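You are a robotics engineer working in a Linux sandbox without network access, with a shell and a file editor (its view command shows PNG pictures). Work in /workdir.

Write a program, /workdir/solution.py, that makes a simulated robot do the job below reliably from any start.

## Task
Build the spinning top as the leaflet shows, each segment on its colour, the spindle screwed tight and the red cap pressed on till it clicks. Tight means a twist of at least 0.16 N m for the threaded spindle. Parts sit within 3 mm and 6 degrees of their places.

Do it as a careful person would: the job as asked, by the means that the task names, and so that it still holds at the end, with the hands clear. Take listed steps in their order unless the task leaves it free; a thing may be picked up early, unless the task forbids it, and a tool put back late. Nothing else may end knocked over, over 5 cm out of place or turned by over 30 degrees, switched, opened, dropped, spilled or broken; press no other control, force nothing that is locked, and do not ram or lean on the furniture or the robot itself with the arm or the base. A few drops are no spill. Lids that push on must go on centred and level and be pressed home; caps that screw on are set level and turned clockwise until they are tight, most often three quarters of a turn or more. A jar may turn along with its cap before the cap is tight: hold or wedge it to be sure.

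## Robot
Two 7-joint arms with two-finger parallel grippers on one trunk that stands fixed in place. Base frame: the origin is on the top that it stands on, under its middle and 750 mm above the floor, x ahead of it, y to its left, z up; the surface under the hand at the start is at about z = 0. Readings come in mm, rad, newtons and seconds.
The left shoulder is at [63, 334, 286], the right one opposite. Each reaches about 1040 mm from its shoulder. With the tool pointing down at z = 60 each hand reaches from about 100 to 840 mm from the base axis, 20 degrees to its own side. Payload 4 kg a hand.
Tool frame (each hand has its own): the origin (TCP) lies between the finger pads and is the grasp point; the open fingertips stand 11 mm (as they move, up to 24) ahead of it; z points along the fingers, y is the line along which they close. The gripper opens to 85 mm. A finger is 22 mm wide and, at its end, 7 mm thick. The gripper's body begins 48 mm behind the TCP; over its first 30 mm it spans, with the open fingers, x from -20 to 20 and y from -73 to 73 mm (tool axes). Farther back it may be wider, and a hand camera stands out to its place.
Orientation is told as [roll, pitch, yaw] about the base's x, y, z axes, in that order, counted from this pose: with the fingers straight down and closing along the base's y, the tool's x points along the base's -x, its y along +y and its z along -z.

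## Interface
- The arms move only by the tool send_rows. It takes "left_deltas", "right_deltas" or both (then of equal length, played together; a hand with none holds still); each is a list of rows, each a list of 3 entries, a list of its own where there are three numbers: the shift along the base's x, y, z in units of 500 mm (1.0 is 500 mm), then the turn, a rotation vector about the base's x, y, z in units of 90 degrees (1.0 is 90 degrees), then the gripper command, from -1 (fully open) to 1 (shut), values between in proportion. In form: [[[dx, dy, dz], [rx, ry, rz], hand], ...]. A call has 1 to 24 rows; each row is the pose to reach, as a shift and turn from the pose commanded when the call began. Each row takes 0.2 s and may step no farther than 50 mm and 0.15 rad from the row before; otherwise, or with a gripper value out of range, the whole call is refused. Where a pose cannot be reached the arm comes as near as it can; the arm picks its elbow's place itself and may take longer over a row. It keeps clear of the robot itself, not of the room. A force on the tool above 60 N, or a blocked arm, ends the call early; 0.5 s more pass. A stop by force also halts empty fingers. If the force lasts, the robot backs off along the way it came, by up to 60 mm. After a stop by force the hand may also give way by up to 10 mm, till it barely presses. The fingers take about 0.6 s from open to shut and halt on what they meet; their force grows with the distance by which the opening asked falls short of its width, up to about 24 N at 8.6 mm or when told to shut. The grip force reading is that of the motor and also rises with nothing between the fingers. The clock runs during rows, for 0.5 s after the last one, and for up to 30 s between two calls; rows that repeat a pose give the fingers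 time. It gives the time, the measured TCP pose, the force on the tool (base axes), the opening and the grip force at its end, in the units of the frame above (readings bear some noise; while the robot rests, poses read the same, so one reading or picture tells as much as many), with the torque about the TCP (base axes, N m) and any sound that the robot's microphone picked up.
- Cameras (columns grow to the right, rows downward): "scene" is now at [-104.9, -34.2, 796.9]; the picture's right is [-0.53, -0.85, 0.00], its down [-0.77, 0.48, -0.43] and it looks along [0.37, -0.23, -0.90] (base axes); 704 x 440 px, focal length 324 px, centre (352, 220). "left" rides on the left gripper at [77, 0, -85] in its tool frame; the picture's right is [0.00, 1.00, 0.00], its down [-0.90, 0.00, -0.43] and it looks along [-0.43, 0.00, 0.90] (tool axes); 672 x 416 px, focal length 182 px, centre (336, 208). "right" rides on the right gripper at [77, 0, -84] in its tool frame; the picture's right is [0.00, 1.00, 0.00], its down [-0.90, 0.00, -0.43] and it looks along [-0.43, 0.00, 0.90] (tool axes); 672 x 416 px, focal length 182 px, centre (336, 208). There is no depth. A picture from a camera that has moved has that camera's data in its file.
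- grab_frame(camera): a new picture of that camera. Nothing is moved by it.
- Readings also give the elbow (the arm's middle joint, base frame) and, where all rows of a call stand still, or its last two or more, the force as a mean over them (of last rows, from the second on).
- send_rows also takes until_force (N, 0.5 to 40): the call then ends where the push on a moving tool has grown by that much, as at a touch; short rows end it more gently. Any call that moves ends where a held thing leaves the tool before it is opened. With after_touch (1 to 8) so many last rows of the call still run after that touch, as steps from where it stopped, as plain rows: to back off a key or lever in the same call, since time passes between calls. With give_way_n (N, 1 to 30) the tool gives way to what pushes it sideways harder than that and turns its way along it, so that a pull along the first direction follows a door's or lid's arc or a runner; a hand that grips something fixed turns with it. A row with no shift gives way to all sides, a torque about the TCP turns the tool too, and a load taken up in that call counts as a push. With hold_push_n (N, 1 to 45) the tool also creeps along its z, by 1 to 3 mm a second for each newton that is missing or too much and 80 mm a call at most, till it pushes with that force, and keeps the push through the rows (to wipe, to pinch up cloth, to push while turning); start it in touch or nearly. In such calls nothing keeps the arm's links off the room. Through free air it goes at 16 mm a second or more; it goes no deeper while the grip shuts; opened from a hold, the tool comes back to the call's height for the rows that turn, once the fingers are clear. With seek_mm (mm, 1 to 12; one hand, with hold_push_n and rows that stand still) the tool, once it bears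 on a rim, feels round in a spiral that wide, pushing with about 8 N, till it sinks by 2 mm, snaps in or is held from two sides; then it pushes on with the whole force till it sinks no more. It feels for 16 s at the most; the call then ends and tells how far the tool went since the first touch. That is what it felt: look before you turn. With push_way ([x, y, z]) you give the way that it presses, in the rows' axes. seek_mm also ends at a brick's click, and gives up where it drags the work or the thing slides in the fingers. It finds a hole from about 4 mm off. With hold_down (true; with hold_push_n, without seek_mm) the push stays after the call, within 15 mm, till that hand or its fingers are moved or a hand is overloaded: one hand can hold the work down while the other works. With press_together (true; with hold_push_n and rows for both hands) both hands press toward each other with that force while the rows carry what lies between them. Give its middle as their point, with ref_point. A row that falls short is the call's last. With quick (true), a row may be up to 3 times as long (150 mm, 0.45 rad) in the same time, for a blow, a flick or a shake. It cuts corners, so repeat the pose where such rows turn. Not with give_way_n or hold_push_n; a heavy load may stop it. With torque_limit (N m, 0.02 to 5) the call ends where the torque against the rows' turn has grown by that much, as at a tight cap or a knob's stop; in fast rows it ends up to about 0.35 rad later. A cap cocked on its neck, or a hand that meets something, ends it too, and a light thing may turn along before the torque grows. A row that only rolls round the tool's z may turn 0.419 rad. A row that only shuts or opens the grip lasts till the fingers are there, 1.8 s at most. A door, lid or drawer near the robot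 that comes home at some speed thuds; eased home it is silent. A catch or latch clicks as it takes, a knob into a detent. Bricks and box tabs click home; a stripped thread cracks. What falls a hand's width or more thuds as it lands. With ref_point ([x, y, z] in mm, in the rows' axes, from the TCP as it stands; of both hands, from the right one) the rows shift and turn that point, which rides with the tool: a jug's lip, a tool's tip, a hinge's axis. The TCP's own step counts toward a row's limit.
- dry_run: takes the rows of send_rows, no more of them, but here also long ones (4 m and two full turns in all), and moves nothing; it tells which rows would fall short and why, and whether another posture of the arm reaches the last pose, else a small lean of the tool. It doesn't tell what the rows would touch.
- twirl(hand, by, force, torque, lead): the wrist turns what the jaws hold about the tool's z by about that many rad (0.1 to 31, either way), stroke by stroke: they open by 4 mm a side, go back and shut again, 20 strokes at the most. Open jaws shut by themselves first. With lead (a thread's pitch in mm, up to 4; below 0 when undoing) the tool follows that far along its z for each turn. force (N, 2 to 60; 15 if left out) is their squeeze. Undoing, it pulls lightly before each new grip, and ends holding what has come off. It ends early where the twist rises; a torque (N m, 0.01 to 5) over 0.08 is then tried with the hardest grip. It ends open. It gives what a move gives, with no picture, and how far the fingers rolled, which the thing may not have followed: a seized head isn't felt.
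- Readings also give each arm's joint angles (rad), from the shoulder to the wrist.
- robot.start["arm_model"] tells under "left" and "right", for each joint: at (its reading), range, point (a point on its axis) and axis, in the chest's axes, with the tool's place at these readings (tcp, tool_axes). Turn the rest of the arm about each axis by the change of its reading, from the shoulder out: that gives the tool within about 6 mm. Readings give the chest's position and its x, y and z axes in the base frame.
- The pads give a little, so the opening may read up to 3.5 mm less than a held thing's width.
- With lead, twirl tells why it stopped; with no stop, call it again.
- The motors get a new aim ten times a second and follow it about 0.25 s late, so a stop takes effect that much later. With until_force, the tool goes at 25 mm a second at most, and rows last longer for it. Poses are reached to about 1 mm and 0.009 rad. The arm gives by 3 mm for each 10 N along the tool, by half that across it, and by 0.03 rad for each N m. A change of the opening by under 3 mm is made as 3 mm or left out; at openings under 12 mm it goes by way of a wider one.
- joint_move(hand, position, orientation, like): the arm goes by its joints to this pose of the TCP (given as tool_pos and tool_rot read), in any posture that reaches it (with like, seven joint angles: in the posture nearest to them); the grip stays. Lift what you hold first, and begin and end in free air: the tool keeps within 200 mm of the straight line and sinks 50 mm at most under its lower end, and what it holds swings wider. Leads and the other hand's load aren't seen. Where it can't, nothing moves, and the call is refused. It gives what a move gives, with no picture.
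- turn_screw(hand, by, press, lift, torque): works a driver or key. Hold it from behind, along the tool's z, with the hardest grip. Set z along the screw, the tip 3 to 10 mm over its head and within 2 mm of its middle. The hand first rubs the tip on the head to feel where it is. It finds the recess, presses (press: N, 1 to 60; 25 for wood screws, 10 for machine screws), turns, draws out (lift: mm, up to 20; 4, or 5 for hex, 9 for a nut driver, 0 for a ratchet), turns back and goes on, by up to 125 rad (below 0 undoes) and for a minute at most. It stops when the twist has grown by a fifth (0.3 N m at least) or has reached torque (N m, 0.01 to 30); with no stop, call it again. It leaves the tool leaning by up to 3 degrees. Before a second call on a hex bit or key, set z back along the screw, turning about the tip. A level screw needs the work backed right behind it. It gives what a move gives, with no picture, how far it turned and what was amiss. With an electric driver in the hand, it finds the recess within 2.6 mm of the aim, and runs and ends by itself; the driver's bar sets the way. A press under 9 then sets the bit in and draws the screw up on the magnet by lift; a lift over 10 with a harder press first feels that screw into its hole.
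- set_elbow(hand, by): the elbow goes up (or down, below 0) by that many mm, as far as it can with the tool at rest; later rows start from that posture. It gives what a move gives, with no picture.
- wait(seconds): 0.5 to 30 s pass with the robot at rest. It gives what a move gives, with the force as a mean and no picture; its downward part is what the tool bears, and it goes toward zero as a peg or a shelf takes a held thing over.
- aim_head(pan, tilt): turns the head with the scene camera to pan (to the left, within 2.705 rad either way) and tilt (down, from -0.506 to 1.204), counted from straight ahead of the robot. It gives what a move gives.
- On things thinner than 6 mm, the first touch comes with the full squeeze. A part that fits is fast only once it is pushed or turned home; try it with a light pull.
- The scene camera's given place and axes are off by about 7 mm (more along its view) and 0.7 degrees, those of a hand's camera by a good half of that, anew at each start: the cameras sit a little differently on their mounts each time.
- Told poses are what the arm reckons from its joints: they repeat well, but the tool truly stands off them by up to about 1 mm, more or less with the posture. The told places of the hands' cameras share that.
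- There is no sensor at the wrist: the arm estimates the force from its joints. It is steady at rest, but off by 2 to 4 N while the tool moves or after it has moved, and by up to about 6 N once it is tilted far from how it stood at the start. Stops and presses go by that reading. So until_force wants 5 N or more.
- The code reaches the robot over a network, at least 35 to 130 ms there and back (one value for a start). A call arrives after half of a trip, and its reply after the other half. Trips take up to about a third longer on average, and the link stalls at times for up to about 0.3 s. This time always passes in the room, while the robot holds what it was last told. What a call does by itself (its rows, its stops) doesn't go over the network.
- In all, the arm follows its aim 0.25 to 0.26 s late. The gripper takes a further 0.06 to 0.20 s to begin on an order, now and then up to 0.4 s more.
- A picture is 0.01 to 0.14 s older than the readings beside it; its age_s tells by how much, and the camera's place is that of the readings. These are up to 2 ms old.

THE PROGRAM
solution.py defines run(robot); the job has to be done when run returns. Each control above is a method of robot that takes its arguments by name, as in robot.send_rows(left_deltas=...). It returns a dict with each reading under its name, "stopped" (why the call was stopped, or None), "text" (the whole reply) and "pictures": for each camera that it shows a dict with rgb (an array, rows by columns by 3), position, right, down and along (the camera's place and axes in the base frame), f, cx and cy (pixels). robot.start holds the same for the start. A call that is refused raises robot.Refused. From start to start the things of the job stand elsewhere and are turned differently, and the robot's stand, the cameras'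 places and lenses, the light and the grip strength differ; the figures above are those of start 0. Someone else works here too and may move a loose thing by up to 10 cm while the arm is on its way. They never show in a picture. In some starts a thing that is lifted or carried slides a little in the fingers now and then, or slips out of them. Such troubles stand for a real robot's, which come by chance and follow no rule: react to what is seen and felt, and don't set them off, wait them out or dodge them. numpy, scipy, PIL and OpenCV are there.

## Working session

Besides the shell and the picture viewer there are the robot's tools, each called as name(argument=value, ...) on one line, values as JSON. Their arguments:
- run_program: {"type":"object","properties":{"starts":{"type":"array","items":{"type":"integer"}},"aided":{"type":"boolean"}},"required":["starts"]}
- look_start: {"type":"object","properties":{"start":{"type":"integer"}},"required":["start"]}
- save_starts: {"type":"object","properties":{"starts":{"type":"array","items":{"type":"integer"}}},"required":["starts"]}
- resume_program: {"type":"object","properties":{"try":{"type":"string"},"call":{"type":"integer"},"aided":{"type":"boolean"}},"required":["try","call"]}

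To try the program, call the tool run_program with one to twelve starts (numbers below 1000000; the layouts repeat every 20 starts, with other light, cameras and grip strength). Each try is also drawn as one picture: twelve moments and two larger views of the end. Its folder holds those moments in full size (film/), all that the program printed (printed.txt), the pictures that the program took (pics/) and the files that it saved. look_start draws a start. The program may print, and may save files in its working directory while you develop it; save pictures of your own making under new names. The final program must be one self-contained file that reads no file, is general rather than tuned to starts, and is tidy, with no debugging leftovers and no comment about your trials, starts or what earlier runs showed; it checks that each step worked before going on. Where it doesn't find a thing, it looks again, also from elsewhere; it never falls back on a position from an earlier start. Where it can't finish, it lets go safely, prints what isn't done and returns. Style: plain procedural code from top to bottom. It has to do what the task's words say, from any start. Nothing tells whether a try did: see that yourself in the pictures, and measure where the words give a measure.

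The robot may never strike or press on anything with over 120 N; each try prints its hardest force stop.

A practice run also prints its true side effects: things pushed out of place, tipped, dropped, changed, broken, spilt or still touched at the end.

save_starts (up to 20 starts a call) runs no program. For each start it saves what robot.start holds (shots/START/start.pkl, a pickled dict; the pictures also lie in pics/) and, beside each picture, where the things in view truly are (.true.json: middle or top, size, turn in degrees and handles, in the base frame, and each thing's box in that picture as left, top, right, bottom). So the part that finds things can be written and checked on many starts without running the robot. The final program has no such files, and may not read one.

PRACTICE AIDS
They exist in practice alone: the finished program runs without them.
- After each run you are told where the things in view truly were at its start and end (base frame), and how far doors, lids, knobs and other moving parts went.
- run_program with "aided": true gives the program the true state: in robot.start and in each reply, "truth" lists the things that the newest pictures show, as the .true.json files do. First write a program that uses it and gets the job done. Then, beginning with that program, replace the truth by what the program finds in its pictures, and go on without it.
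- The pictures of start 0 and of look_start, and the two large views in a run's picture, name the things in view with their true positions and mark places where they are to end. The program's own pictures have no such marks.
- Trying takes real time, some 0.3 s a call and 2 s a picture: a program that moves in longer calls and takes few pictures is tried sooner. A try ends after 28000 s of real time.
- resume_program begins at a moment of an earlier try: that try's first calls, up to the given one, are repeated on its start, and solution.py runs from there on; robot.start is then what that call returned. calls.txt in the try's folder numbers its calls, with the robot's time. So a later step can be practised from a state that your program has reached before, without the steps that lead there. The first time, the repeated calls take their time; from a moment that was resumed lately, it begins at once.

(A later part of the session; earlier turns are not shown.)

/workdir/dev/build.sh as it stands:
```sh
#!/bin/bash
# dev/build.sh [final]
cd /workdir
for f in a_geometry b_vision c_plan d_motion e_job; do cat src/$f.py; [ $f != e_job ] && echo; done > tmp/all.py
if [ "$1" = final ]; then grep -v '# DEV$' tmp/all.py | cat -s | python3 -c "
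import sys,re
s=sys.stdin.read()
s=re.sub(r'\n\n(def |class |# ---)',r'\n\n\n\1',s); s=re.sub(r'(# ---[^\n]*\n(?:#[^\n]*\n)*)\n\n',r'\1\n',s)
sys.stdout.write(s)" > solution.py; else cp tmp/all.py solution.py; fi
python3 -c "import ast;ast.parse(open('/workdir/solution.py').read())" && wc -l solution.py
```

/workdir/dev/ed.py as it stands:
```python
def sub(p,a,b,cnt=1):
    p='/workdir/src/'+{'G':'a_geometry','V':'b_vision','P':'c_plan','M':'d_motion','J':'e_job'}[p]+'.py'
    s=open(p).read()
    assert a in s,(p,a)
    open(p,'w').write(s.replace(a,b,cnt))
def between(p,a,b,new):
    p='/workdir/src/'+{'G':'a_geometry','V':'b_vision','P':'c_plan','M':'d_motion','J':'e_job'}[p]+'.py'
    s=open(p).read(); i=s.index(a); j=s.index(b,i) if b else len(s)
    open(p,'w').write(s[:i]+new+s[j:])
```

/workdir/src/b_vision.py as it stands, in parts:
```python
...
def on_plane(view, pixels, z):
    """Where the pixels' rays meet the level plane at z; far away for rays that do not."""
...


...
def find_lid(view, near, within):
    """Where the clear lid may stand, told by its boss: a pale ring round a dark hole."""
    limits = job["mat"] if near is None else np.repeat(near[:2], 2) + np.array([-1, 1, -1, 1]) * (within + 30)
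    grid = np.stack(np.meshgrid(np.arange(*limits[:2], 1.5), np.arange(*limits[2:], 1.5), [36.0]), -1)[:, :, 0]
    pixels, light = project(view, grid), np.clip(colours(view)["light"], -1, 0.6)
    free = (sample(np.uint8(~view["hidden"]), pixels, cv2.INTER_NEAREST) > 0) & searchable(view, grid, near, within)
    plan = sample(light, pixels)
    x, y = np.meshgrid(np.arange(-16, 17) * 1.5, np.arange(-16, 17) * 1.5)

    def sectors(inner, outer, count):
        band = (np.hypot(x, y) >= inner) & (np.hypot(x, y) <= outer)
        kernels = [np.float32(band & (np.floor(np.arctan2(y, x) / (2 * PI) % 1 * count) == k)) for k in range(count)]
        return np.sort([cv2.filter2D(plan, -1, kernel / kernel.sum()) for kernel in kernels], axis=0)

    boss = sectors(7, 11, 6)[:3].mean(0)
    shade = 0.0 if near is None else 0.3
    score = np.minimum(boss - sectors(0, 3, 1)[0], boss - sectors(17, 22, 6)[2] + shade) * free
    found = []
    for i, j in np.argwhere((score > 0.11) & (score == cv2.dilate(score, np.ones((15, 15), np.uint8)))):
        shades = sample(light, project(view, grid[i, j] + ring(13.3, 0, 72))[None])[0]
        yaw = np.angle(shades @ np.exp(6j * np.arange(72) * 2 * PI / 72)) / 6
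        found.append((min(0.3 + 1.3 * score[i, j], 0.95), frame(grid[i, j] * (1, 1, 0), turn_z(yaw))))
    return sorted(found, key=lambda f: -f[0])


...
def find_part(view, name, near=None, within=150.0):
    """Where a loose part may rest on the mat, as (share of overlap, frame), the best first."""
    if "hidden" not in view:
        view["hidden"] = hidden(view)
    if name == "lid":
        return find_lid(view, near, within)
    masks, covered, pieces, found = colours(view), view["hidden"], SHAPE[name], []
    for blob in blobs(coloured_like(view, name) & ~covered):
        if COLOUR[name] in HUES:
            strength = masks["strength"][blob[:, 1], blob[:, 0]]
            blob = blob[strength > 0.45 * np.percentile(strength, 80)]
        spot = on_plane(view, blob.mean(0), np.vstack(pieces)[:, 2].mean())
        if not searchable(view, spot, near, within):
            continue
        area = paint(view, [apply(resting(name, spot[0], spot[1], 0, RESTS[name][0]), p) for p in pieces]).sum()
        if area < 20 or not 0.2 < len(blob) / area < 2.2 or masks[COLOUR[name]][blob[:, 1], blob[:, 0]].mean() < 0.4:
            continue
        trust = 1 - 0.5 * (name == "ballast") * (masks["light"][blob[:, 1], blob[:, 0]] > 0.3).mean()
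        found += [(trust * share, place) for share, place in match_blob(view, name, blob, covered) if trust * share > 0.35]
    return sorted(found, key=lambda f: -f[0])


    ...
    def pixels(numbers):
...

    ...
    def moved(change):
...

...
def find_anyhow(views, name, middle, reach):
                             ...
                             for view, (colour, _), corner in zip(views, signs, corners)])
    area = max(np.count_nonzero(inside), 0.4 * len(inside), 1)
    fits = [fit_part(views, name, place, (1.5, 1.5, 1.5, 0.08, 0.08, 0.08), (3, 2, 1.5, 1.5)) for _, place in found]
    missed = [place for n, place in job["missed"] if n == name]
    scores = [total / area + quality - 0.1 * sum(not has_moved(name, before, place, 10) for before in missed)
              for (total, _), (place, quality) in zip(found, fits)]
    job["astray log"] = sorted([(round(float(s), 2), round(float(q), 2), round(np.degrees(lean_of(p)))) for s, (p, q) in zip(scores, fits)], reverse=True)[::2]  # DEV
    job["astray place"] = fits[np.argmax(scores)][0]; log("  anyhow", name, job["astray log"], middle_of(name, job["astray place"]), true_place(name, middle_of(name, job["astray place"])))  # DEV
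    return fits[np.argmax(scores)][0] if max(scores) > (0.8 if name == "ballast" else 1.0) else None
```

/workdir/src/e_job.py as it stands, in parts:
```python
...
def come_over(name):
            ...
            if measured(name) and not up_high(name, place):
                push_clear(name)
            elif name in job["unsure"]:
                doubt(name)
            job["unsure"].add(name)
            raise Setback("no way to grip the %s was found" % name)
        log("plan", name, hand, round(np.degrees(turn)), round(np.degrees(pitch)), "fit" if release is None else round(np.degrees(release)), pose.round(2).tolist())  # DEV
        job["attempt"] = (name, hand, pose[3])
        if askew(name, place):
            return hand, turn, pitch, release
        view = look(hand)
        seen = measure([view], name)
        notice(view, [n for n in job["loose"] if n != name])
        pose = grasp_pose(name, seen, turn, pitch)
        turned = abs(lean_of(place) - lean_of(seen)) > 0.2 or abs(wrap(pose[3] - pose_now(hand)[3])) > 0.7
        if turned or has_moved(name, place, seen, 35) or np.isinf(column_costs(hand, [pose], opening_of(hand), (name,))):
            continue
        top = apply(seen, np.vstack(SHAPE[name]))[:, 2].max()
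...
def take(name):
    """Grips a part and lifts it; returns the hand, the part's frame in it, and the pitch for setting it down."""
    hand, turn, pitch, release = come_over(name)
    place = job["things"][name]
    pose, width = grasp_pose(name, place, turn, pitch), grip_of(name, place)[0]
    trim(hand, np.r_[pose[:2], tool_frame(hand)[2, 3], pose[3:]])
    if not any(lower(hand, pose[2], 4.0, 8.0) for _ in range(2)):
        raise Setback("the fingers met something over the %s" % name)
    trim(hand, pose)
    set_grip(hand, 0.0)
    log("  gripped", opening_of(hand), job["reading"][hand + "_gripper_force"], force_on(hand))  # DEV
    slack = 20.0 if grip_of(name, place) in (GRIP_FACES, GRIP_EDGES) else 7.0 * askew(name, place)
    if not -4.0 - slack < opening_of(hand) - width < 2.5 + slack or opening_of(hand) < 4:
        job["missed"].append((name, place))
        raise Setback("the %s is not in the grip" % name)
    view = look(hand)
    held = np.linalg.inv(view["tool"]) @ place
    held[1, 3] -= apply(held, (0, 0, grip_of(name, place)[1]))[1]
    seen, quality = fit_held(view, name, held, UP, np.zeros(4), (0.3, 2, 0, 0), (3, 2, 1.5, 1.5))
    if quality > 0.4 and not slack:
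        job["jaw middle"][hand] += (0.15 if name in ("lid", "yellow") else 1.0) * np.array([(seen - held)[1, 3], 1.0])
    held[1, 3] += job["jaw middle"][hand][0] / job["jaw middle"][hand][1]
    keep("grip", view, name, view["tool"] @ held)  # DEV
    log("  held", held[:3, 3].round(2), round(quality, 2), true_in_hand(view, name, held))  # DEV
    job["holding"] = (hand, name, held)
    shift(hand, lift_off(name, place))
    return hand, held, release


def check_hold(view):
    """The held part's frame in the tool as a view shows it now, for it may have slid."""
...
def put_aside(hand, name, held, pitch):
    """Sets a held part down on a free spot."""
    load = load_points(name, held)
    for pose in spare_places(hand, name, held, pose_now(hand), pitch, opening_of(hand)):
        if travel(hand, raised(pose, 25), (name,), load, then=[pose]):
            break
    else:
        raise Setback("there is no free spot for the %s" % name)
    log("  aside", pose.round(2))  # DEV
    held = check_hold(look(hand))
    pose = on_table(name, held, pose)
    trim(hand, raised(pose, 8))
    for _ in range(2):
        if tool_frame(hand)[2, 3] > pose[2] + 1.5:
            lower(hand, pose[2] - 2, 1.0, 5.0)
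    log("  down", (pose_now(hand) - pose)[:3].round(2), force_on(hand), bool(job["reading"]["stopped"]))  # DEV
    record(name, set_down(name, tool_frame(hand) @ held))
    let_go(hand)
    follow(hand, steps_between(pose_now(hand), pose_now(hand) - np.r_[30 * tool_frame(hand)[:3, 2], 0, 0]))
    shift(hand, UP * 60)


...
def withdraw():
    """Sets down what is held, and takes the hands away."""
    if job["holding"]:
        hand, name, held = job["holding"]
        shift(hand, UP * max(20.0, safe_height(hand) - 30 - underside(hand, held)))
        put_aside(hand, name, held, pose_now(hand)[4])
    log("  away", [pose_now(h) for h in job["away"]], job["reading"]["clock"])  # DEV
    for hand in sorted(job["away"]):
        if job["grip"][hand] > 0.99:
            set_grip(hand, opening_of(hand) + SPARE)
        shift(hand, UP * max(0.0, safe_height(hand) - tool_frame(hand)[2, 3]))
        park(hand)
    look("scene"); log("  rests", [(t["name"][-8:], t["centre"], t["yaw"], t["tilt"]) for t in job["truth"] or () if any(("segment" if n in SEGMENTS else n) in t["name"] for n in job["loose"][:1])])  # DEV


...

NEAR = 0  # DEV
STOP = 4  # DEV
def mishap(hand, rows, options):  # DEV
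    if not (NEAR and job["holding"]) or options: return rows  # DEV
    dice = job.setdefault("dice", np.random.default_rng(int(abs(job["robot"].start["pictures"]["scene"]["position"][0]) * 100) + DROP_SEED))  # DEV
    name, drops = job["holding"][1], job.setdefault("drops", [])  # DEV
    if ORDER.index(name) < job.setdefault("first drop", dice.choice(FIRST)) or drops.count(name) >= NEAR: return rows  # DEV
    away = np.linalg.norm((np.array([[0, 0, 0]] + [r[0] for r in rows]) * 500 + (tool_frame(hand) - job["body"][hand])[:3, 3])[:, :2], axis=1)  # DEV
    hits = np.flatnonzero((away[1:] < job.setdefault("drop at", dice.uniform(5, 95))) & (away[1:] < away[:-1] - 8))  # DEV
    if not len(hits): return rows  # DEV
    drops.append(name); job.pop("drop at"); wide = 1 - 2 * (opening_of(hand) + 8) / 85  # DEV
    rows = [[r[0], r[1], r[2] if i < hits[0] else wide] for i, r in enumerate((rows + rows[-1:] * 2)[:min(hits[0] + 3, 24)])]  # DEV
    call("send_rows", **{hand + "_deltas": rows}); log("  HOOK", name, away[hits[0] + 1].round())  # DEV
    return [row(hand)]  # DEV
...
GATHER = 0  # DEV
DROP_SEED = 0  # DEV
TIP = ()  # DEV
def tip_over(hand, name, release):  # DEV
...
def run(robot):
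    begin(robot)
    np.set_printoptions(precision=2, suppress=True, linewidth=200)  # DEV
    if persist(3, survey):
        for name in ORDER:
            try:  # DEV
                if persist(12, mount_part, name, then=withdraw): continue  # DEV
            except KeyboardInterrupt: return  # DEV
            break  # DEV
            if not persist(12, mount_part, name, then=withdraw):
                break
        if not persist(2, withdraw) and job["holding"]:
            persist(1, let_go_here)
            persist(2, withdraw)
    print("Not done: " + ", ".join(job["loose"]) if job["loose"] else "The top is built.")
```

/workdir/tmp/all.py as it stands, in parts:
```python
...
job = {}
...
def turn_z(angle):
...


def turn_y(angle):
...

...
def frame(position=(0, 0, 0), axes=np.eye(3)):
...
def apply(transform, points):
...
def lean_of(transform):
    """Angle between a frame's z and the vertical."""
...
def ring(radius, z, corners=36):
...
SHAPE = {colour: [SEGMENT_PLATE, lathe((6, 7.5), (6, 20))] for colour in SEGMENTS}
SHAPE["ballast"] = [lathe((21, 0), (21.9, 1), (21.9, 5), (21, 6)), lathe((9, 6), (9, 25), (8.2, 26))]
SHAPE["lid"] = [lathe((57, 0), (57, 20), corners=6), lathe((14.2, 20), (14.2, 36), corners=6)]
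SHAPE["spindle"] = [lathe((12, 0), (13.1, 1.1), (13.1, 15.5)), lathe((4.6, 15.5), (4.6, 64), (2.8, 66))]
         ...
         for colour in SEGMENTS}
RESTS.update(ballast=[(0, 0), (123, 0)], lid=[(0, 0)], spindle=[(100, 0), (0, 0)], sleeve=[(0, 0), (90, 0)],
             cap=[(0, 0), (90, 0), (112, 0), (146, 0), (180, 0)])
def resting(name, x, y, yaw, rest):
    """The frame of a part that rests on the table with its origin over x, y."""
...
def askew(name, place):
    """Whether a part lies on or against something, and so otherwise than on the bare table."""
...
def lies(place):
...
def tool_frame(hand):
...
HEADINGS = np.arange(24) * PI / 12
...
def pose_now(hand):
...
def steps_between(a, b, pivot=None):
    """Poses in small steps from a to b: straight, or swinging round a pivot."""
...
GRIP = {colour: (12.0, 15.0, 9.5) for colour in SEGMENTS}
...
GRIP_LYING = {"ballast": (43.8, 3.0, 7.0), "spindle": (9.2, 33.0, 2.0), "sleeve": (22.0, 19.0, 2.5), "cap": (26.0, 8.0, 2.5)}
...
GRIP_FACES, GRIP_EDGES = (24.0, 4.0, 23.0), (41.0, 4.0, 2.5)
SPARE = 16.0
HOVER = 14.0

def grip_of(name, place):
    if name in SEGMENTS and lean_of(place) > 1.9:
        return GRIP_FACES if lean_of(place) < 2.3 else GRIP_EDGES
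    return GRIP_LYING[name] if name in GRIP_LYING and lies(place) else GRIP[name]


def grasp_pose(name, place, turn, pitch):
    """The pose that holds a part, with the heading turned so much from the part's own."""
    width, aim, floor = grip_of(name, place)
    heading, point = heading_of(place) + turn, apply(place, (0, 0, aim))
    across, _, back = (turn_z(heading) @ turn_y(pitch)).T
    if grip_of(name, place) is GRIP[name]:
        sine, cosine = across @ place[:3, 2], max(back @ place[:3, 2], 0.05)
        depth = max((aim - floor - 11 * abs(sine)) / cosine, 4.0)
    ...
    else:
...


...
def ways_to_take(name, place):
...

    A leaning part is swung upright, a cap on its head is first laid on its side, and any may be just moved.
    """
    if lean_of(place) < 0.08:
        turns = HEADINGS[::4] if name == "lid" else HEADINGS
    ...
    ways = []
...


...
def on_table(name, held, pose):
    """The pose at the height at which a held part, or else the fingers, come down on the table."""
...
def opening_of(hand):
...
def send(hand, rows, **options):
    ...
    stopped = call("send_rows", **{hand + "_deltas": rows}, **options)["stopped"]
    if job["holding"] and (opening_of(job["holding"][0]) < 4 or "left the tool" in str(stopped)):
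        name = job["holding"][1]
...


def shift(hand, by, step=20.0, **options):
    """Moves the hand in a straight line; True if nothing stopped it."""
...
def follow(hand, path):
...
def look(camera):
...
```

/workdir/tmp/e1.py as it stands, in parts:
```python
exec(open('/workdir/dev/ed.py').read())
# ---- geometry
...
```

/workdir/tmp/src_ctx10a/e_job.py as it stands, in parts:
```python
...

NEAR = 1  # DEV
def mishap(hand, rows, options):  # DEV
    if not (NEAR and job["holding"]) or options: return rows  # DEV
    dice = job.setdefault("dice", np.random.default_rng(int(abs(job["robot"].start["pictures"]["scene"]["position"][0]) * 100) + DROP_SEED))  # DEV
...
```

```bash
cd /workdir && cp -r src tmp/src_ctx10b && python3 - <<'E'
exec(open('/workdir/dev/ed.py').read())
sub('G','lid=[(0, 0)], spindle','lid=[(0, 0), (180, 0)], spindle')
sub('G','''SHAPE["lid"] = [''','''# The lid's boss goes through to its inside.
LID_INSIDE = 18.7
SHAPE["lid"] = [''')
sub('V','''    """Where the clear lid may stand, told by its boss: a pale ring round a dark hole."""''','''    """Where the clear lid may rest, told by its boss: a pale ring round a dark hole, from above or below."""''')
sub('V','''        found.append((min(0.3 + 1.3 * score[i, j], 0.95), frame(grid[i, j] * (1, 1, 0), turn_z(yaw))))
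''','''        share, (x, y, _) = min(0.3 + 1.3 * score[i, j], 0.95), on_plane(view, pixels[i, j], 36 - LID_INSIDE)
        found.append((share, frame(grid[i, j] * (1, 1, 0), turn_z(yaw))))
        found += [(0.9 * share, resting("lid", x, y, yaw, (180, 0)))] * ("lid" in job["unsure"])
''')
sub('V','''    if name == "lid":
        return [(ring(14.2, 36, 6), weights, "brink"), (ring(5.3, 36), dark, "face")]
''','''    if name == "lid":
        z, way = (LID_INSIDE, -1) if lean_of(rest) > 2 else (36, 1)
        return [(ring(14.2, z, 6), weights, "brink"), (ring(5.3, z)[::way], dark, "face")]
''')
sub('P','''SPARE = 16.0
''','''# A lid that lies on its boss is held by its wall, so far from its axis.
GRIP_WALL, WALL_RADIUS = (2.0, 10.0, 20.0), 48.4
SPARE = 16.0
''')
sub('P','''    return GRIP_LYING[name] if name in GRIP_LYING and lies(place) else GRIP[name]''','''    if name == "lid" and lean_of(place) > 2:
        return GRIP_WALL
    return GRIP_LYING[name] if name in GRIP_LYING and lies(place) else GRIP[name]''')
sub('P','''    across, _, back = (turn_z(heading) @ turn_y(pitch)).T
''','''    across, aside, back = (turn_z(heading) @ turn_y(pitch)).T
    point = point + aside * WALL_RADIUS * (grip_of(name, place) is GRIP_WALL)
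''')
sub('P','''    A leaning part is swung upright, a cap on its head is first laid on its side, and any may be just moved.
    """
''','''    A leaning part is swung upright, a cap on its head is first laid on its side, a lid on its boss is
    swung so far that it tips over by itself, and any may be just moved.
    """
    if grip_of(name, place) is GRIP_WALL:
        return [(turn, *np.radians(pitches)) for turn in HEADINGS[::4] for pitches in ((-50, 70), (0, 0), (25, 25))]
''')
sub('M','''    if job["holding"] and (opening_of(job["holding"][0]) < 4 or "left the tool" in str(stopped)):''','''    if job["holding"] and (opening_of(job["holding"][0]) < job["least opening"] or "left the tool" in str(stopped)):''')
sub('J','''        if askew(name, place):
            return hand, turn, pitch, release''','''        if askew(name, place) or grip_of(name, place) is GRIP_WALL:
            return hand, turn, pitch, release''')
sub('J','''    slack = 20.0 if grip_of(name, place) in (GRIP_FACES, GRIP_EDGES) else 7.0 * askew(name, place)
    if not -4.0 - slack < opening_of(hand) - width < 2.5 + slack or opening_of(hand) < 4:''','''    slack = 20.0 if grip_of(name, place) in (GRIP_FACES, GRIP_EDGES, GRIP_WALL) else 7.0 * askew(name, place)
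    job["least opening"] = min(4.0, width - 4.0)
    if not max(width - 4.0 - slack, job["least opening"]) < opening_of(hand) < width + 2.5 + slack:''')
sub('J','''    held[1, 3] -= apply(held, (0, 0, grip_of(name, place)[1]))[1]
''','''    held[1, 3] -= apply(held, (0, 0, grip_of(name, place)[1]))[1] * (grip_of(name, place) is not GRIP_WALL)
''')
sub('J','''    follow(hand, steps_between(pose_now(hand), pose_now(hand) - np.r_[30 * tool_frame(hand)[:3, 2], 0, 0]))
''','''    shift(hand, tool_frame(hand)[:3, 2] * (-80 if name == "lid" else -30), 10.0, until_force=12.0)
''')
sub('J','''NEAR = 0  # DEV
STOP = 4  # DEV''','''NEAR = 1  # DEV
STOP = 5  # DEV
ONLY = ("lid",)  # DEV''')
sub('J','''            try:  # DEV
''','''            if ONLY and name not in ONLY: continue  # DEV
            try:  # DEV
''')
E
grep -n '"lid"' src/*.py | grep -v DEV | cut -c1-170; dev/build.sh
```

```text
src/a_geometry.py:18:ORDER = ("ballast",) + SEGMENTS + ("lid", "spindle", "sleeve", "cap")
src/a_geometry.py:103:SHAPE["lid"] = [lathe((57, 0), (57, 20), corners=6), lathe((14.2, 20), (14.2, 36), corners=6)]
src/a_geometry.py:169:    return name in SEGMENTS + ("lid",) or abs(place[2, 2]) < 0.98
src/b_vision.py:228:        found += [(0.9 * share, resting("lid", x, y, yaw, (180, 0)))] * ("lid" in job["unsure"])
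src/b_vision.py:276:    if name == "lid":
src/b_vision.py:397:    if name == "lid":
src/b_vision.py:500:    if "lid" not in job["loose"]:
src/b_vision.py:502:    elif name != "lid":
src/b_vision.py:512:    elif name == "lid":
src/b_vision.py:524:    pieces = [lathe((14.2, 20), (14.2, 36), corners=6)] if name == "lid" else SHAPE[name]
src/b_vision.py:538:        return total * (1 if lean_of(place) < 1.2 else 0 if name == "lid" else 0.95 if name in SEGMENTS else 1)
src/b_vision.py:547:    for upward in (1,) if name in ("lid", "sleeve") else (1, -1):
src/c_plan.py:225:    if name == "lid" and lean_of(place) > 2:
src/c_plan.py:255:    return [body @ frame(axes=turn_z(turn)) for turn in (HEADINGS[::4] if name == "lid" else HEADINGS)]
src/c_plan.py:298:        turns = HEADINGS[::4] if name == "lid" else HEADINGS
src/e_job.py:9:        taken = [np.linalg.norm((middle - middle_of(n, p))[:2]) < (58 if "lid" in (n, name) else 20)
src/e_job.py:168:    if name == "lid":
src/e_job.py:191:    if name == "lid" or not has_heading(name, place):
src/e_job.py:192:        step = PI / 3 if name == "lid" else 1e-3
src/e_job.py:295:        job["jaw middle"][hand] += (0.15 if name in ("lid", "yellow") else 1.0) * np.array([(seen - held)[1, 3], 1.0])
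src/e_job.py:337:    shift(hand, tool_frame(hand)[:3, 2] * (-80 if name == "lid" else -30), 10.0, until_force=12.0)
src/e_job.py:495:    if name == "lid":
2099 solution.py
```

```bash
cd /workdir && python3 - <<'E'
exec(open('/workdir/dev/ed.py').read())
sub('J','dice.uniform(5, 95)','dice.uniform(*DROP_AT)')
sub('J','DROP_SEED = 0  # DEV','DROP_SEED = 0  # DEV\nDROP_AT = (78, 92)  # DEV')
E
dev/build.sh
```

```text
2100 solution.py
```

run_program(starts=[3,4,8,9], aided=true)

```text
start 3: the program ran to its end; ended at 419 s after 239 calls; force stops 0; side effects: none; picture: runs/042_start3/film.png
truly, at the start (base frame, mm): ballast weight middle [324.0, 330.0, 13.0], turned -86.0 degrees; colour segment middle [137.0, 471.0, 10.0], turned 44.0 degrees; colour segment middle [187.0, 141.0, 10.0], turned 20.0 degrees; colour segment middle [315.0, 244.0, 10.0], turned -23.0 degrees; dome lid middle [306.0, -64.0, 18.0], turned -68.0 degrees; grip sleeve middle [237.0, -177.0, 19.0], turned -92.0 degrees; threaded spindle middle [180.0, -20.0, 10.0], turned -165.0 degrees; end cap middle [171.0, -276.0, 11.0], turned 59.0 degrees; spinning top body middle [293.0, 110.0, 62.0], turned -90.0 degrees; leaflet middle [574.0, 147.0, 133.0], turned -86.0 degrees
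truly, at the end (base frame, mm): ballast weight middle [324.0, 330.0, 13.0], turned -86.0 degrees; colour segment middle [187.0, 141.0, 10.0], turned 20.0 degrees; colour segment middle [315.0, 244.0, 10.0], turned -23.0 degrees; dome lid middle [293.0, 110.0, 86.0], turned -90.0 degrees; grip sleeve middle [237.0, -177.0, 19.0], turned -92.0 degrees; threaded spindle middle [180.0, -20.0, 10.0], turned -165.0 degrees; end cap middle [171.0, -276.0, 11.0], turned 59.0 degrees; wafer cone middle [387.0, -632.0, 49.0], turned -90.0 degrees; wafer rim middle [277.0, -615.0, 9.0], turned -98.0 degrees; wafer cone middle [387.0, -700.0, 49.0], turned -90.0 degrees; wooden cone stand middle [387.0, -700.0, 33.0], turned -90.0 degrees; wafer cone middle [387.0, -768.0, 49.0], turned -90.0 degrees
Setback: the lid slipped out of the fingers
Not done: ballast, red, yellow, blue, spindle, sleeve, cap

start 4: the program ran to its end; ended at 353 s after 199 calls; force stops 0; side effects: spin bowl is still touched; picture: runs/042_start4/film.png
truly, at the start (base frame, mm): ballast weight middle [326.0, 278.0, 13.0], turned 11.0 degrees; colour segment middle [412.0, 384.0, 10.0], turned 122.0 degrees; colour segment middle [192.0, 333.0, 10.0], turned 115.0 degrees; colour segment middle [125.0, 121.0, 10.0], turned -114.0 degrees; dome lid middle [250.0, -51.0, 18.0], turned 117.0 degrees; grip sleeve middle [274.0, -170.0, 19.0], turned -9.0 degrees; threaded spindle middle [302.0, -301.0, 10.0], turned -143.0 degrees; end cap middle [347.0, -227.0, 11.0], turned -62.0 degrees; leaflet middle [518.0, 49.0, 133.0], turned -77.0 degrees; spinning top body middle [243.0, 110.0, 62.0], turned -90.0 degrees
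truly, at the end (base frame, mm): ballast weight middle [326.0, 278.0, 13.0], turned 11.0 degrees; colour segment middle [412.0, 384.0, 10.0], turned 122.0 degrees; colour segment middle [192.0, 333.0, 10.0], turned 115.0 degrees; colour segment middle [125.0, 121.0, 10.0], turned -114.0 degrees; dome lid middle [360.0, 60.0, 18.0], turned 170.0 degrees; grip sleeve middle [274.0, -170.0, 19.0], turned -9.0 degrees; threaded spindle middle [302.0, -301.0, 10.0], turned -143.0 degrees; end cap middle [347.0, -227.0, 11.0], turned -62.0 degrees; spinning top body middle [243.0, 110.0, 63.0], turned -90.0 degrees; leaflet middle [519.0, 49.0, 133.0], turned -77.0 degrees
Setback: the lid slipped out of the fingers
Setback: the lid is not in the grip
Setback: the lid is not in the grip
Setback: the lid is not in the grip
Setback: the lid is not in the grip

start 8: the program ran to its end; ended at 382 s after 213 calls; force stops 0; side effects: none; picture: runs/042_start8/film.png
truly, at the start (base frame, mm): ballast weight middle [174.0, 323.0, 13.0], turned -120.0 degrees; colour segment middle [314.0, 362.0, 10.0], turned -135.0 degrees; colour segment middle [259.0, -27.0, 10.0], turned -140.0 degrees; dome lid middle [65.0, -170.0, 18.0], turned -84.0 degrees; grip sleeve middle [209.0, 49.0, 19.0], turned -123.0 degrees; threaded spindle middle [307.0, -180.0, 10.0], turned -56.0 degrees; end cap middle [288.0, -251.0, 11.0], turned 5.0 degrees; leaflet middle [495.0, 187.0, 133.0], turned -94.0 degrees; spinning top body middle [243.0, 160.0, 62.0], turned -90.0 degrees
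truly, at the end (base frame, mm): ballast weight middle [174.0, 323.0, 13.0], turned -120.0 degrees; colour segment middle [314.0, 362.0, 10.0], turned -135.0 degrees; colour segment middle [259.0, -27.0, 10.0], turned -140.0 degrees; dome lid middle [186.0, 92.0, 49.0], turned 138.0 degrees; grip sleeve middle [209.0, 43.0, 19.0], turned -119.0 degrees; threaded spindle middle [307.0, -180.0, 10.0], turned -56.0 degrees; end cap middle [288.0, -251.0, 11.0], turned 5.0 degrees; spinning top body middle [243.0, 160.0, 62.0], turned -90.0 degrees; leaflet middle [495.0, 187.0, 133.0], turned -94.0 degrees
Setback: the lid slipped out of the fingers
Setback: the lid is not in the grip
Setback: the lid is not in the grip
Setback: the lid is not in the grip
Setback: the lid is not in the grip

start 9: the program ran to its end; ended at 343 s after 197 calls; force stops 0; side effects: spin bowl is still touched; picture: runs/042_start9/film.png
truly, at the start (base frame, mm): ballast weight middle [65.0, 133.0, 13.0], turned 54.0 degrees; colour segment middle [164.0, 82.0, 10.0], turned -86.0 degrees; colour segment middle [305.0, 254.0, 10.0], turned 103.0 degrees; colour segment middle [486.0, 245.0, 10.0], turned -118.0 degrees; dome lid middle [164.0, -134.0, 18.0], turned -147.0 degrees; grip sleeve middle [361.0, -269.0, 19.0], turned -37.0 degrees; threaded spindle middle [291.0, -120.0, 10.0], turned 138.0 degrees; end cap middle [306.0, -257.0, 11.0], turned -91.0 degrees; leaflet middle [566.0, -28.0, 133.0], turned -90.0 degrees; spinning top body middle [293.0, 10.0, 62.0], turned -90.0 degrees
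truly, at the end (base frame, mm): ballast weight middle [65.0, 133.0, 13.0], turned 54.0 degrees; colour segment middle [164.0, 82.0, 10.0], turned -86.0 degrees; colour segment middle [305.0, 254.0, 10.0], turned 103.0 degrees; colour segment middle [486.0, 245.0, 10.0], turned -118.0 degrees; dome lid middle [228.0, -64.0, 21.0], turned 37.0 degrees; grip sleeve middle [358.0, -275.0, 19.0], turned -41.0 degrees; threaded spindle middle [372.0, -250.0, 10.0], turned -159.0 degrees; end cap middle [306.0, -257.0, 11.0], turned -91.0 degrees; spinning top body middle [292.0, 10.0, 63.0], turned -88.0 degrees; leaflet middle [566.0, -28.0, 133.0], turned -90.0 degrees
Setback: the lid slipped out of the fingers
Setback: the lid is not in the grip
Setback: the lid is not in the grip
Setback: the lid is not in the grip
Setback: the lid is not in the grip
```

```bash
cd /workdir && for s in 3 4 8 9; do echo "== $s"; grep -A26 "HOOK lid" runs/042_start$s/log.txt | grep -v 'joints\|search\|away\|after' | cut -c1-210; done
```

```text
== 3
  HOOK lid 79.0
SETBACK the lid slipped out of the fingers 125.3
  rests [('t weight', [324.0, 330.0, 13.0], -86.0, 0)]
  anyhow lid [(1.47, 0.34, 36), (1.4, 0.27, 43)] [285.26 104.28  54.15] ('TRUE', [424.0, 8.0, 18.0], -59.0, 180)
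  measure lid 3 [([423.37, 7.49, 36.0], 2, 180, 0.92), ([423.36, 7.5, 36.0], 1, 180, 0.92)] 199.0 ('TRUE', [424.0, 8.0, 18.0], -59.0, 180)
plan lid left 60 -50 70 [370.56, 11.58, 44.06, 1.08, -0.87]
  gripped 6.9 25.3 [-0.1 -1.9  4.4]
  held [ -7.12 -47.45  22.83] 0.66 ('TRUE', [0.1, 1.4, -0.2], 179, 119.4)
  aside [ 389.32 -281.8    63.85    2.88    1.22]
  hold 5.5 0.24 0.51 [-14.9   0.    5.4] [0. 0. 0.] 227.5 ('TRUE', [7.0, 4.6, 6.1], 61, -157.7) SLID
  down [ 0.38 -0.7  -2.08] [ 0.4 -3.1  1.9] False
  measure lid 3 [([524.56, -264.4, 36.0], -21, 180, 0.89), ([524.55, -264.4, 36.0], -23, 180, 0.89)] 284.4 ('TRUE', [524.0, -264.0, 18.0], 39.0, 180)
plan lid left 120 -50 70 [522.1, -211.48, 44.06, -0.37, -0.87]
  gripped 6.9 24.2 [ 0.8 -1.9  3.9]
  held [ -5.28 -46.53  22.41] 0.77 ('TRUE', [0.4, 0.2, -0.5], 178, -0.7)
  aside [ 389.35 -280.81   61.95    2.88    1.22]
  hold 5.5 0.00 0.44 [-2.2 -0.   0.8] [0. 0. 0.] 338.1 ('TRUE', [6.8, 3.4, 4.9], 61, -9.9) SLID
  down [-0.35  0.61 -1.76] [ 2.1 -3.2  0.5] False
  measure lid 3 [([415.67, -234.71, 0.0], -21, 0, 0.85), ([415.68, -234.71, 0.0], -21, 0, 0.85)] 380.3 ('TRUE', [416.0, -234.0, 18.0], -83.0, 0)
plan lid right 0 0 fit [415.67, -234.71, 47.11, -1.42, 0.0]
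== 4
  HOOK lid 76.0
SETBACK the lid slipped out of the fingers 109.8
  rests [('t weight', [326.0, 278.0, 13.0], 11.0, 0)]
  anyhow lid [(1.33, 0.36, 59), (1.3, 0.31, 53)] [242.65 107.47  72.22] ('TRUE', [360.0, 60.0, 18.0], 170.0, 180)
plan lid left 180 -29 30 [231.01, 86.98, 93.99, 1.05, -0.51]
  gripped 0.0 18.1 [0.5 1.1 1.1]
SETBACK the lid is not in the grip 178.3
  rests [('t weight', [326.0, 278.0, 13.0], 11.0, 0)]
  anyhow lid [(1.39, 0.33, 66), (1.33, 0.26, 66)] [235.62 107.36  68.75] ('TRUE', [360.0, 60.0, 18.0], 170.0, 180)
plan lid right 0 16 -50 [232.65, 86.19, 91.65, -1.71, 0.27]
  gripped 0.0 20.4 [-1.9 -2.3  3.5]
SETBACK the lid is not in the grip 232.3
  rests [('t weight', [326.0, 278.0, 13.0], 11.0, 0)]
  anyhow lid [(1.26, 0.34, 42), (1.19, 0.25, 55)] [245.12 111.24  72.81] ('TRUE', [360.0, 60.0, 18.0], 170.0, 180)
plan lid left 180 -32 10 [252.61, 94.67, 97.71, 1.99, -0.56]
  gripped 7.6 30.0 [-2.3  1.2  2.3]
SETBACK the lid is not in the grip 299.4
== 8
  HOOK lid 58.0
SETBACK the lid slipped out of the fingers 129.0
  rests [('t weight', [174.0, 323.0, 13.0], -120.0, 0)]
  anyhow lid [(1.28, 0.32, 58), (1.16, 0.21, 50)] [236.78 157.02  75.38] ('TRUE', [196.0, 105.0, 51.0], 136.0, 57)
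plan lid left 180 -48 10 [231.64, 133.24, 94.31, 1.36, -0.84]
  gripped 0.0 13.5 [-0.5  1.5  0.8]
SETBACK the lid is not in the grip 195.8
  rests [('t weight', [174.0, 323.0, 13.0], -120.0, 0)]
  anyhow lid [(1.27, 0.29, 53), (1.24, 0.27, 55)] [236.74 157.01  75.91] ('TRUE', [189.0, 96.0, 50.0], 138.0, 51)
plan lid right 0 3 -50 [233.82, 141.41, 102.93, -1.76, 0.05]
  gripped 0.0 15.5 [ 0.4 -2.1  1.2]
SETBACK the lid is not in the grip 249.1
  rests [('t weight', [174.0, 323.0, 13.0], -120.0, 0)]
  anyhow lid [(1.28, 0.33, 42), (1.21, 0.25, 46)] [244.4  165.13  78.21] ('TRUE', [189.0, 96.0, 50.0], 138.0, 50)
plan lid left 0 22 -20 [233.96, 151.51, 105.08, -2.22, 0.39]
  gripped 7.6 21.7 [ 1.9 -1.   0.8]
SETBACK the lid is not in the grip 320.5
== 9
  HOOK lid 87.0
SETBACK the lid slipped out of the fingers 116.4
  rests [('t weight', [65.0, 133.0, 13.0], 54.0, 0)]
  anyhow lid [(1.37, 0.32, 53), (1.28, 0.23, 44)] [286.14   8.02  66.89] ('TRUE', [228.0, -64.0, 21.0], 37.0, 3)
plan lid left 180 -25 30 [276.98, -11.83, 90.36, 1.14, -0.44]
  gripped 4.4 20.1 [-15.6  11.2  15.4]
SETBACK the lid is not in the grip 182.9
  rests [('t weight', [65.0, 133.0, 13.0], 54.0, 0)]
  anyhow lid [(1.12, 0.26, 12), (1.07, 0.3, 54)] [296.44  13.51  93.93] ('TRUE', [228.0, -64.0, 21.0], 37.0, 3)
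plan lid left 120 -1 5 [294.61, 15.65, 123.55, 4.5, -0.02]
  gripped 7.7 23.1 [ 0.2 -0.7  1.7]
SETBACK the lid is not in the grip 244.0
  rests [('t weight', [65.0, 133.0, 13.0], 54.0, 0)]
  anyhow lid [(1.4, 0.35, 64), (1.32, 0.29, 49)] [286.75   8.97  68.61] ('TRUE', [228.0, -64.0, 21.0], 37.0, 3)
plan lid right 0 14 -50 [277.86, -9.7, 92.14, -2.02, 0.24]
  gripped 4.0 19.5 [-12.7   8.1   7. ]
SETBACK the lid is not in the grip 288.2
```

View /workdir/runs/042_start4/film.png

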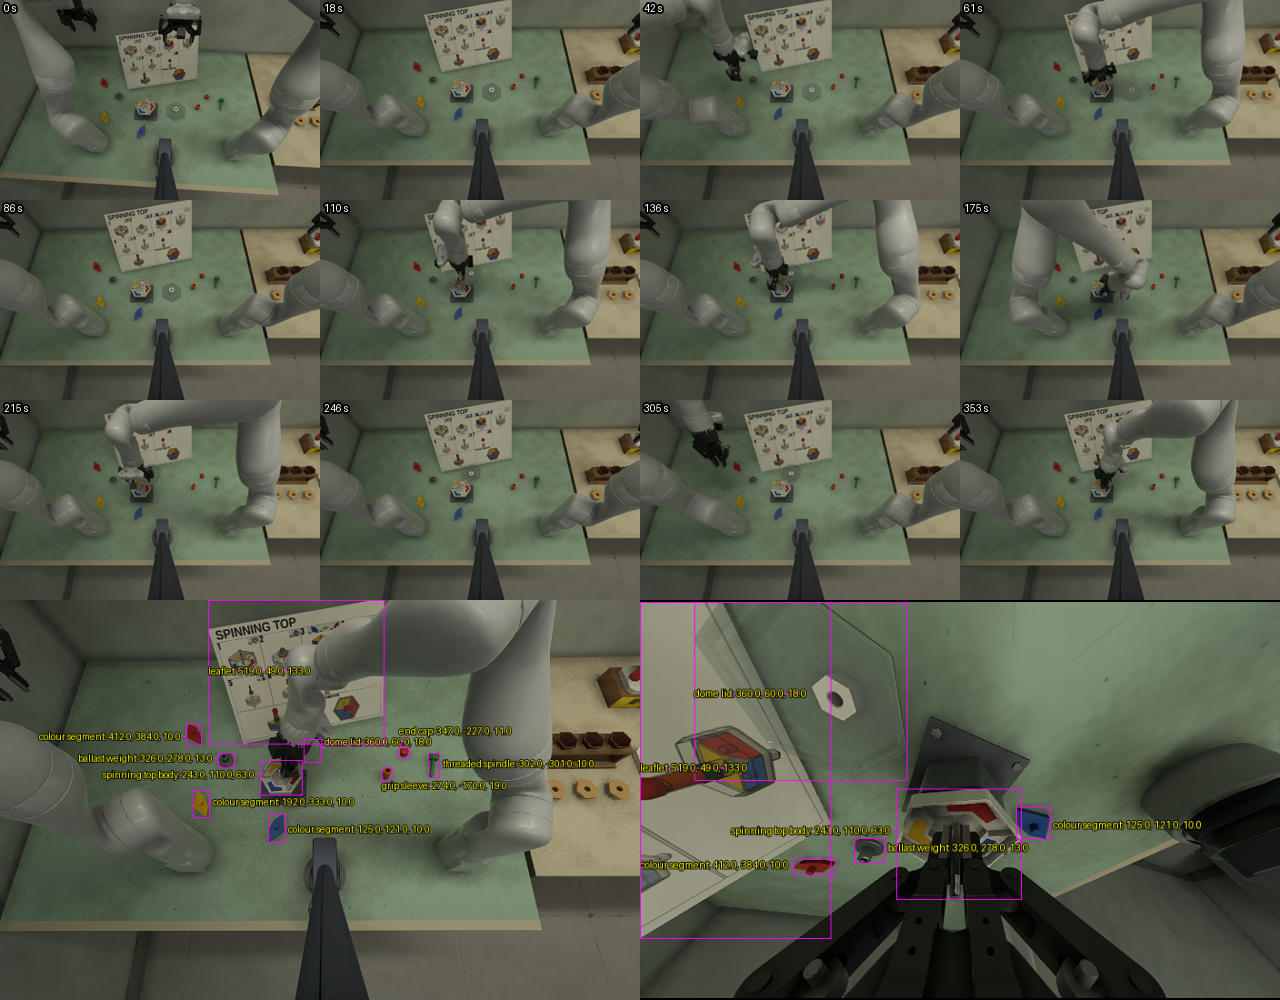

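```bash
cd /workdir && python3 - <<'E'
exec(open('/workdir/dev/ed.py').read())
sub('V','''    return fits[np.argmax(scores)][0] if max(scores) > (0.8 if name == "ballast" else 1.0) else None''','''    place, quality = fits[np.argmax(scores)]
    least_score, least_quality = (0.8, 0.35) if name == "ballast" else (1.0, 0.45)
    return place if max(scores) > least_score and quality > least_quality else None''')
sub('P','(2.0, 10.0, 20.0), 48.4','(6.0, 10.0, 20.0), 47.5')
sub('M','< job["least opening"] or','< 4 or')
sub('J','''    job["least opening"] = min(4.0, width - 4.0)
    if not max(width - 4.0 - slack, job["least opening"]) < opening_of(hand) < width + 2.5 + slack:''','''    if not max(width - 4.0 - slack, 4.0) < opening_of(hand) < width + 2.5 + slack:''')
sub('J','''    held = check_hold(look(hand))
    pose = on_table(name, held, pose)''','''    held = held if name == "lid" else check_hold(look(hand))
    pose = on_table(name, held, pose)''')
sub('J','''for n in job["loose"][:1])])  # DEV''','''for n in ONLY or job["loose"][:1])])  # DEV''')
E
dev/build.sh
```

```text
2101 solution.py
```

run_program(starts=[3,4,8,9,12,15], aided=true)

```text
start 3: the program ran to its end; ended at 329 s after 192 calls; force stops 0; side effects: none; picture: runs/043_start3/film.png
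truly, at the start (base frame, mm): ballast weight middle [324.0, 330.0, 13.0], turned -86.0 degrees; colour segment middle [137.0, 471.0, 10.0], turned 44.0 degrees; colour segment middle [187.0, 141.0, 10.0], turned 20.0 degrees; colour segment middle [315.0, 244.0, 10.0], turned -23.0 degrees; dome lid middle [306.0, -64.0, 18.0], turned -68.0 degrees; grip sleeve middle [237.0, -177.0, 19.0], turned -92.0 degrees; threaded spindle middle [180.0, -20.0, 10.0], turned -165.0 degrees; end cap middle [171.0, -276.0, 11.0], turned 59.0 degrees; spinning top body middle [293.0, 110.0, 62.0], turned -90.0 degrees; leaflet middle [574.0, 147.0, 133.0], turned -86.0 degrees
truly, at the end (base frame, mm): ballast weight middle [324.0, 330.0, 13.0], turned -86.0 degrees; colour segment middle [187.0, 141.0, 10.0], turned 20.0 degrees; colour segment middle [315.0, 244.0, 10.0], turned -23.0 degrees; dome lid middle [293.0, 110.0, 86.0], turned 90.0 degrees; grip sleeve middle [237.0, -177.0, 19.0], turned -92.0 degrees; threaded spindle middle [180.0, -20.0, 10.0], turned -165.0 degrees; end cap middle [171.0, -276.0, 11.0], turned 59.0 degrees; wafer cone middle [387.0, -632.0, 49.0], turned -90.0 degrees; wafer rim middle [277.0, -615.0, 9.0], turned -98.0 degrees; wafer cone middle [387.0, -700.0, 49.0], turned -90.0 degrees; wooden cone stand middle [387.0, -700.0, 33.0], turned -90.0 degrees; wafer cone middle [387.0, -768.0, 49.0], turned -90.0 degrees
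Setback: the lid slipped out of the fingers
Not done: ballast, red, yellow, blue, spindle, sleeve, cap

start 4: the program ran to its end; ended at 382 s after 233 calls; force stops 0; side effects: none; picture: runs/043_start4/film.png
truly, at the start (base frame, mm): ballast weight middle [326.0, 278.0, 13.0], turned 11.0 degrees; colour segment middle [412.0, 384.0, 10.0], turned 122.0 degrees; colour segment middle [192.0, 333.0, 10.0], turned 115.0 degrees; colour segment middle [125.0, 121.0, 10.0], turned -114.0 degrees; dome lid middle [250.0, -51.0, 18.0], turned 117.0 degrees; grip sleeve middle [274.0, -170.0, 19.0], turned -9.0 degrees; threaded spindle middle [302.0, -301.0, 10.0], turned -143.0 degrees; end cap middle [347.0, -227.0, 11.0], turned -62.0 degrees; leaflet middle [518.0, 49.0, 133.0], turned -77.0 degrees; spinning top body middle [243.0, 110.0, 62.0], turned -90.0 degrees
truly, at the end (base frame, mm): ballast weight middle [326.0, 278.0, 13.0], turned 11.0 degrees; colour segment middle [412.0, 384.0, 10.0], turned 122.0 degrees; colour segment middle [192.0, 333.0, 10.0], turned 115.0 degrees; colour segment middle [125.0, 121.0, 10.0], turned -114.0 degrees; dome lid middle [243.0, 110.0, 86.0], turned -31.0 degrees; grip sleeve middle [274.0, -170.0, 19.0], turned -9.0 degrees; threaded spindle middle [302.0, -301.0, 10.0], turned -143.0 degrees; end cap middle [347.0, -227.0, 11.0], turned -62.0 degrees; wafer cone middle [337.0, -632.0, 49.0], turned -90.0 degrees; wafer cone middle [337.0, -700.0, 49.0], turned -90.0 degrees; wafer rim middle [227.0, -615.0, 9.0], turned -98.0 degrees; wooden cone stand middle [337.0, -700.0, 33.0], turned -90.0 degrees; wafer cone middle [337.0, -768.0, 49.0], turned -90.0 degrees
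Setback: the lid slipped out of the fingers
Setback: there is no free spot for the lid
Not done: ballast, red, yellow, blue, spindle, sleeve, cap

start 8: the program ran to its end; ended at 534 s after 292 calls; force stops 0; side effects: spin dome is still touched; picture: runs/043_start8/film.png
truly, at the start (base frame, mm): ballast weight middle [174.0, 323.0, 13.0], turned -120.0 degrees; colour segment middle [314.0, 362.0, 10.0], turned -135.0 degrees; colour segment middle [259.0, -27.0, 10.0], turned -140.0 degrees; dome lid middle [65.0, -170.0, 18.0], turned -84.0 degrees; grip sleeve middle [209.0, 49.0, 19.0], turned -123.0 degrees; threaded spindle middle [307.0, -180.0, 10.0], turned -56.0 degrees; end cap middle [288.0, -251.0, 11.0], turned 5.0 degrees; leaflet middle [495.0, 187.0, 133.0], turned -94.0 degrees; spinning top body middle [243.0, 160.0, 62.0], turned -90.0 degrees
truly, at the end (base frame, mm): ballast weight middle [174.0, 323.0, 13.0], turned -120.0 degrees; colour segment middle [314.0, 362.0, 10.0], turned -135.0 degrees; colour segment middle [259.0, -27.0, 10.0], turned -140.0 degrees; dome lid middle [365.0, 110.0, 18.0], turned -152.0 degrees; grip sleeve middle [207.0, 47.0, 19.0], turned -123.0 degrees; threaded spindle middle [307.0, -180.0, 10.0], turned -56.0 degrees; end cap middle [288.0, -251.0, 11.0], turned 5.0 degrees; spinning top body middle [243.0, 160.0, 62.0], turned -90.0 degrees; leaflet middle [504.0, 187.0, 133.0], turned -92.0 degrees; wafer cone middle [337.0, -582.0, 49.0], turned -90.0 degrees; wafer cone middle [337.0, -650.0, 49.0], turned -90.0 degrees; wafer rim middle [227.0, -565.0, 9.0], turned -98.0 degrees; wooden cone stand middle [337.0, -650.0, 33.0], turned -90.0 degrees; wafer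 cone middle [337.0, -718.0, 49.0], turned -90.0 degrees
Setback: the lid slipped out of the fingers
Setback: the fingers met something over the lid
Setback: the fingers met something over the lid
Setback: the lid slipped out of the fingers
Setback: the fingers met something over the lid

start 9: the program ran to its end; ended at 300 s after 180 calls; force stops 0; side effects: none; picture: runs/043_start9/film.png
truly, at the start (base frame, mm): ballast weight middle [65.0, 133.0, 13.0], turned 54.0 degrees; colour segment middle [164.0, 82.0, 10.0], turned -86.0 degrees; colour segment middle [305.0, 254.0, 10.0], turned 103.0 degrees; colour segment middle [486.0, 245.0, 10.0], turned -118.0 degrees; dome lid middle [164.0, -134.0, 18.0], turned -147.0 degrees; grip sleeve middle [361.0, -269.0, 19.0], turned -37.0 degrees; threaded spindle middle [291.0, -120.0, 10.0], turned 138.0 degrees; end cap middle [306.0, -257.0, 11.0], turned -91.0 degrees; leaflet middle [566.0, -28.0, 133.0], turned -90.0 degrees; spinning top body middle [293.0, 10.0, 62.0], turned -90.0 degrees
truly, at the end (base frame, mm): ballast weight middle [65.0, 133.0, 13.0], turned 54.0 degrees; colour segment middle [164.0, 82.0, 10.0], turned -86.0 degrees; colour segment middle [305.0, 254.0, 10.0], turned 103.0 degrees; colour segment middle [486.0, 245.0, 10.0], turned -118.0 degrees; dome lid middle [293.0, 10.0, 86.0], turned -30.0 degrees; grip sleeve middle [361.0, -269.0, 19.0], turned -37.0 degrees; threaded spindle middle [235.0, -63.0, 10.0], turned 123.0 degrees; end cap middle [306.0, -257.0, 11.0], turned -91.0 degrees; wafer cone middle [387.0, -732.0, 49.0], turned -90.0 degrees; wafer rim middle [277.0, -715.0, 9.0], turned -98.0 degrees; wafer cone middle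 [387.0, -800.0, 49.0], turned -90.0 degrees
Setback: the lid slipped out of the fingers
Not done: ballast, red, yellow, blue, spindle, sleeve, cap

start 12: the program ran to its end; ended at 130 s after 75 calls; force stops 0; side effects: none; picture: runs/043_start12/film.png
truly, at the start (base frame, mm): ballast weight middle [371.0, 122.0, 13.0], turned 5.0 degrees; colour segment middle [382.0, 285.0, 10.0], turned 71.0 degrees; colour segment middle [377.0, 429.0, 10.0], turned 58.0 degrees; colour segment middle [193.0, 297.0, 10.0], turned 15.0 degrees; dome lid middle [287.0, -141.0, 18.0], turned -93.0 degrees; grip sleeve middle [200.0, -281.0, 19.0], turned -117.0 degrees; threaded spindle middle [368.0, -357.0, 10.0], turned 134.0 degrees; end cap middle [288.0, -258.0, 11.0], turned 106.0 degrees; spinning top body middle [293.0, 10.0, 62.0], turned -90.0 degrees; leaflet middle [576.0, -9.0, 133.0], turned -101.0 degrees
truly, at the end (base frame, mm): ballast weight middle [371.0, 122.0, 13.0], turned 5.0 degrees; colour segment middle [382.0, 285.0, 10.0], turned 71.0 degrees; colour segment middle [377.0, 429.0, 10.0], turned 58.0 degrees; colour segment middle [193.0, 297.0, 10.0], turned 15.0 degrees; dome lid middle [293.0, 10.0, 86.0], turned 30.0 degrees; grip sleeve middle [200.0, -281.0, 19.0], turned -117.0 degrees; threaded spindle middle [368.0, -357.0, 10.0], turned 134.0 degrees; end cap middle [288.0, -258.0, 11.0], turned 106.0 degrees; wafer cone middle [387.0, -732.0, 49.0], turned -90.0 degrees; wafer rim middle [277.0, -715.0, 9.0], turned -98.0 degrees; wafer cone middle [387.0, -800.0, 49.0], turned -90.0 degrees
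Not done: ballast, red, yellow, blue, spindle, sleeve, cap

start 15: the program ran to its end; ended at 317 s after 187 calls; force stops 0; side effects: none; picture: runs/043_start15/film.png
truly, at the start (base frame, mm): ballast weight middle [359.0, 59.0, 13.0], turned 103.0 degrees; colour segment middle [101.0, 458.0, 10.0], turned -158.0 degrees; colour segment middle [371.0, 471.0, 10.0], turned 124.0 degrees; colour segment middle [169.0, 303.0, 10.0], turned -129.0 degrees; dome lid middle [146.0, -6.0, 18.0], turned -12.0 degrees; grip sleeve middle [248.0, -218.0, 19.0], turned -96.0 degrees; threaded spindle middle [255.0, 88.0, 10.0], turned -129.0 degrees; end cap middle [333.0, -186.0, 11.0], turned -56.0 degrees; spinning top body middle [293.0, 210.0, 62.0], turned -90.0 degrees; leaflet middle [558.0, 178.0, 133.0], turned -83.0 degrees
truly, at the end (base frame, mm): ballast weight middle [356.0, 58.0, 13.0], turned 104.0 degrees; colour segment middle [101.0, 458.0, 10.0], turned -158.0 degrees; colour segment middle [371.0, 471.0, 10.0], turned 124.0 degrees; colour segment middle [169.0, 303.0, 10.0], turned -129.0 degrees; dome lid middle [293.0, 210.0, 86.0], turned 30.0 degrees; grip sleeve middle [248.0, -218.0, 19.0], turned -96.0 degrees; threaded spindle middle [255.0, 88.0, 10.0], turned -129.0 degrees; end cap middle [333.0, -186.0, 11.0], turned -56.0 degrees; wafer cone middle [387.0, -532.0, 49.0], turned -90.0 degrees; wafer cone middle [387.0, -600.0, 49.0], turned -90.0 degrees; wafer cone middle [387.0, -668.0, 49.0], turned -90.0 degrees; wafer rim middle [277.0, -515.0, 9.0], turned -98.0 degrees; wooden cone stand middle [387.0, -600.0, 33.0], turned -90.0 degrees
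Setback: the lid slipped out of the fingers
Not done: ballast, red, yellow, blue, spindle, sleeve, cap
```

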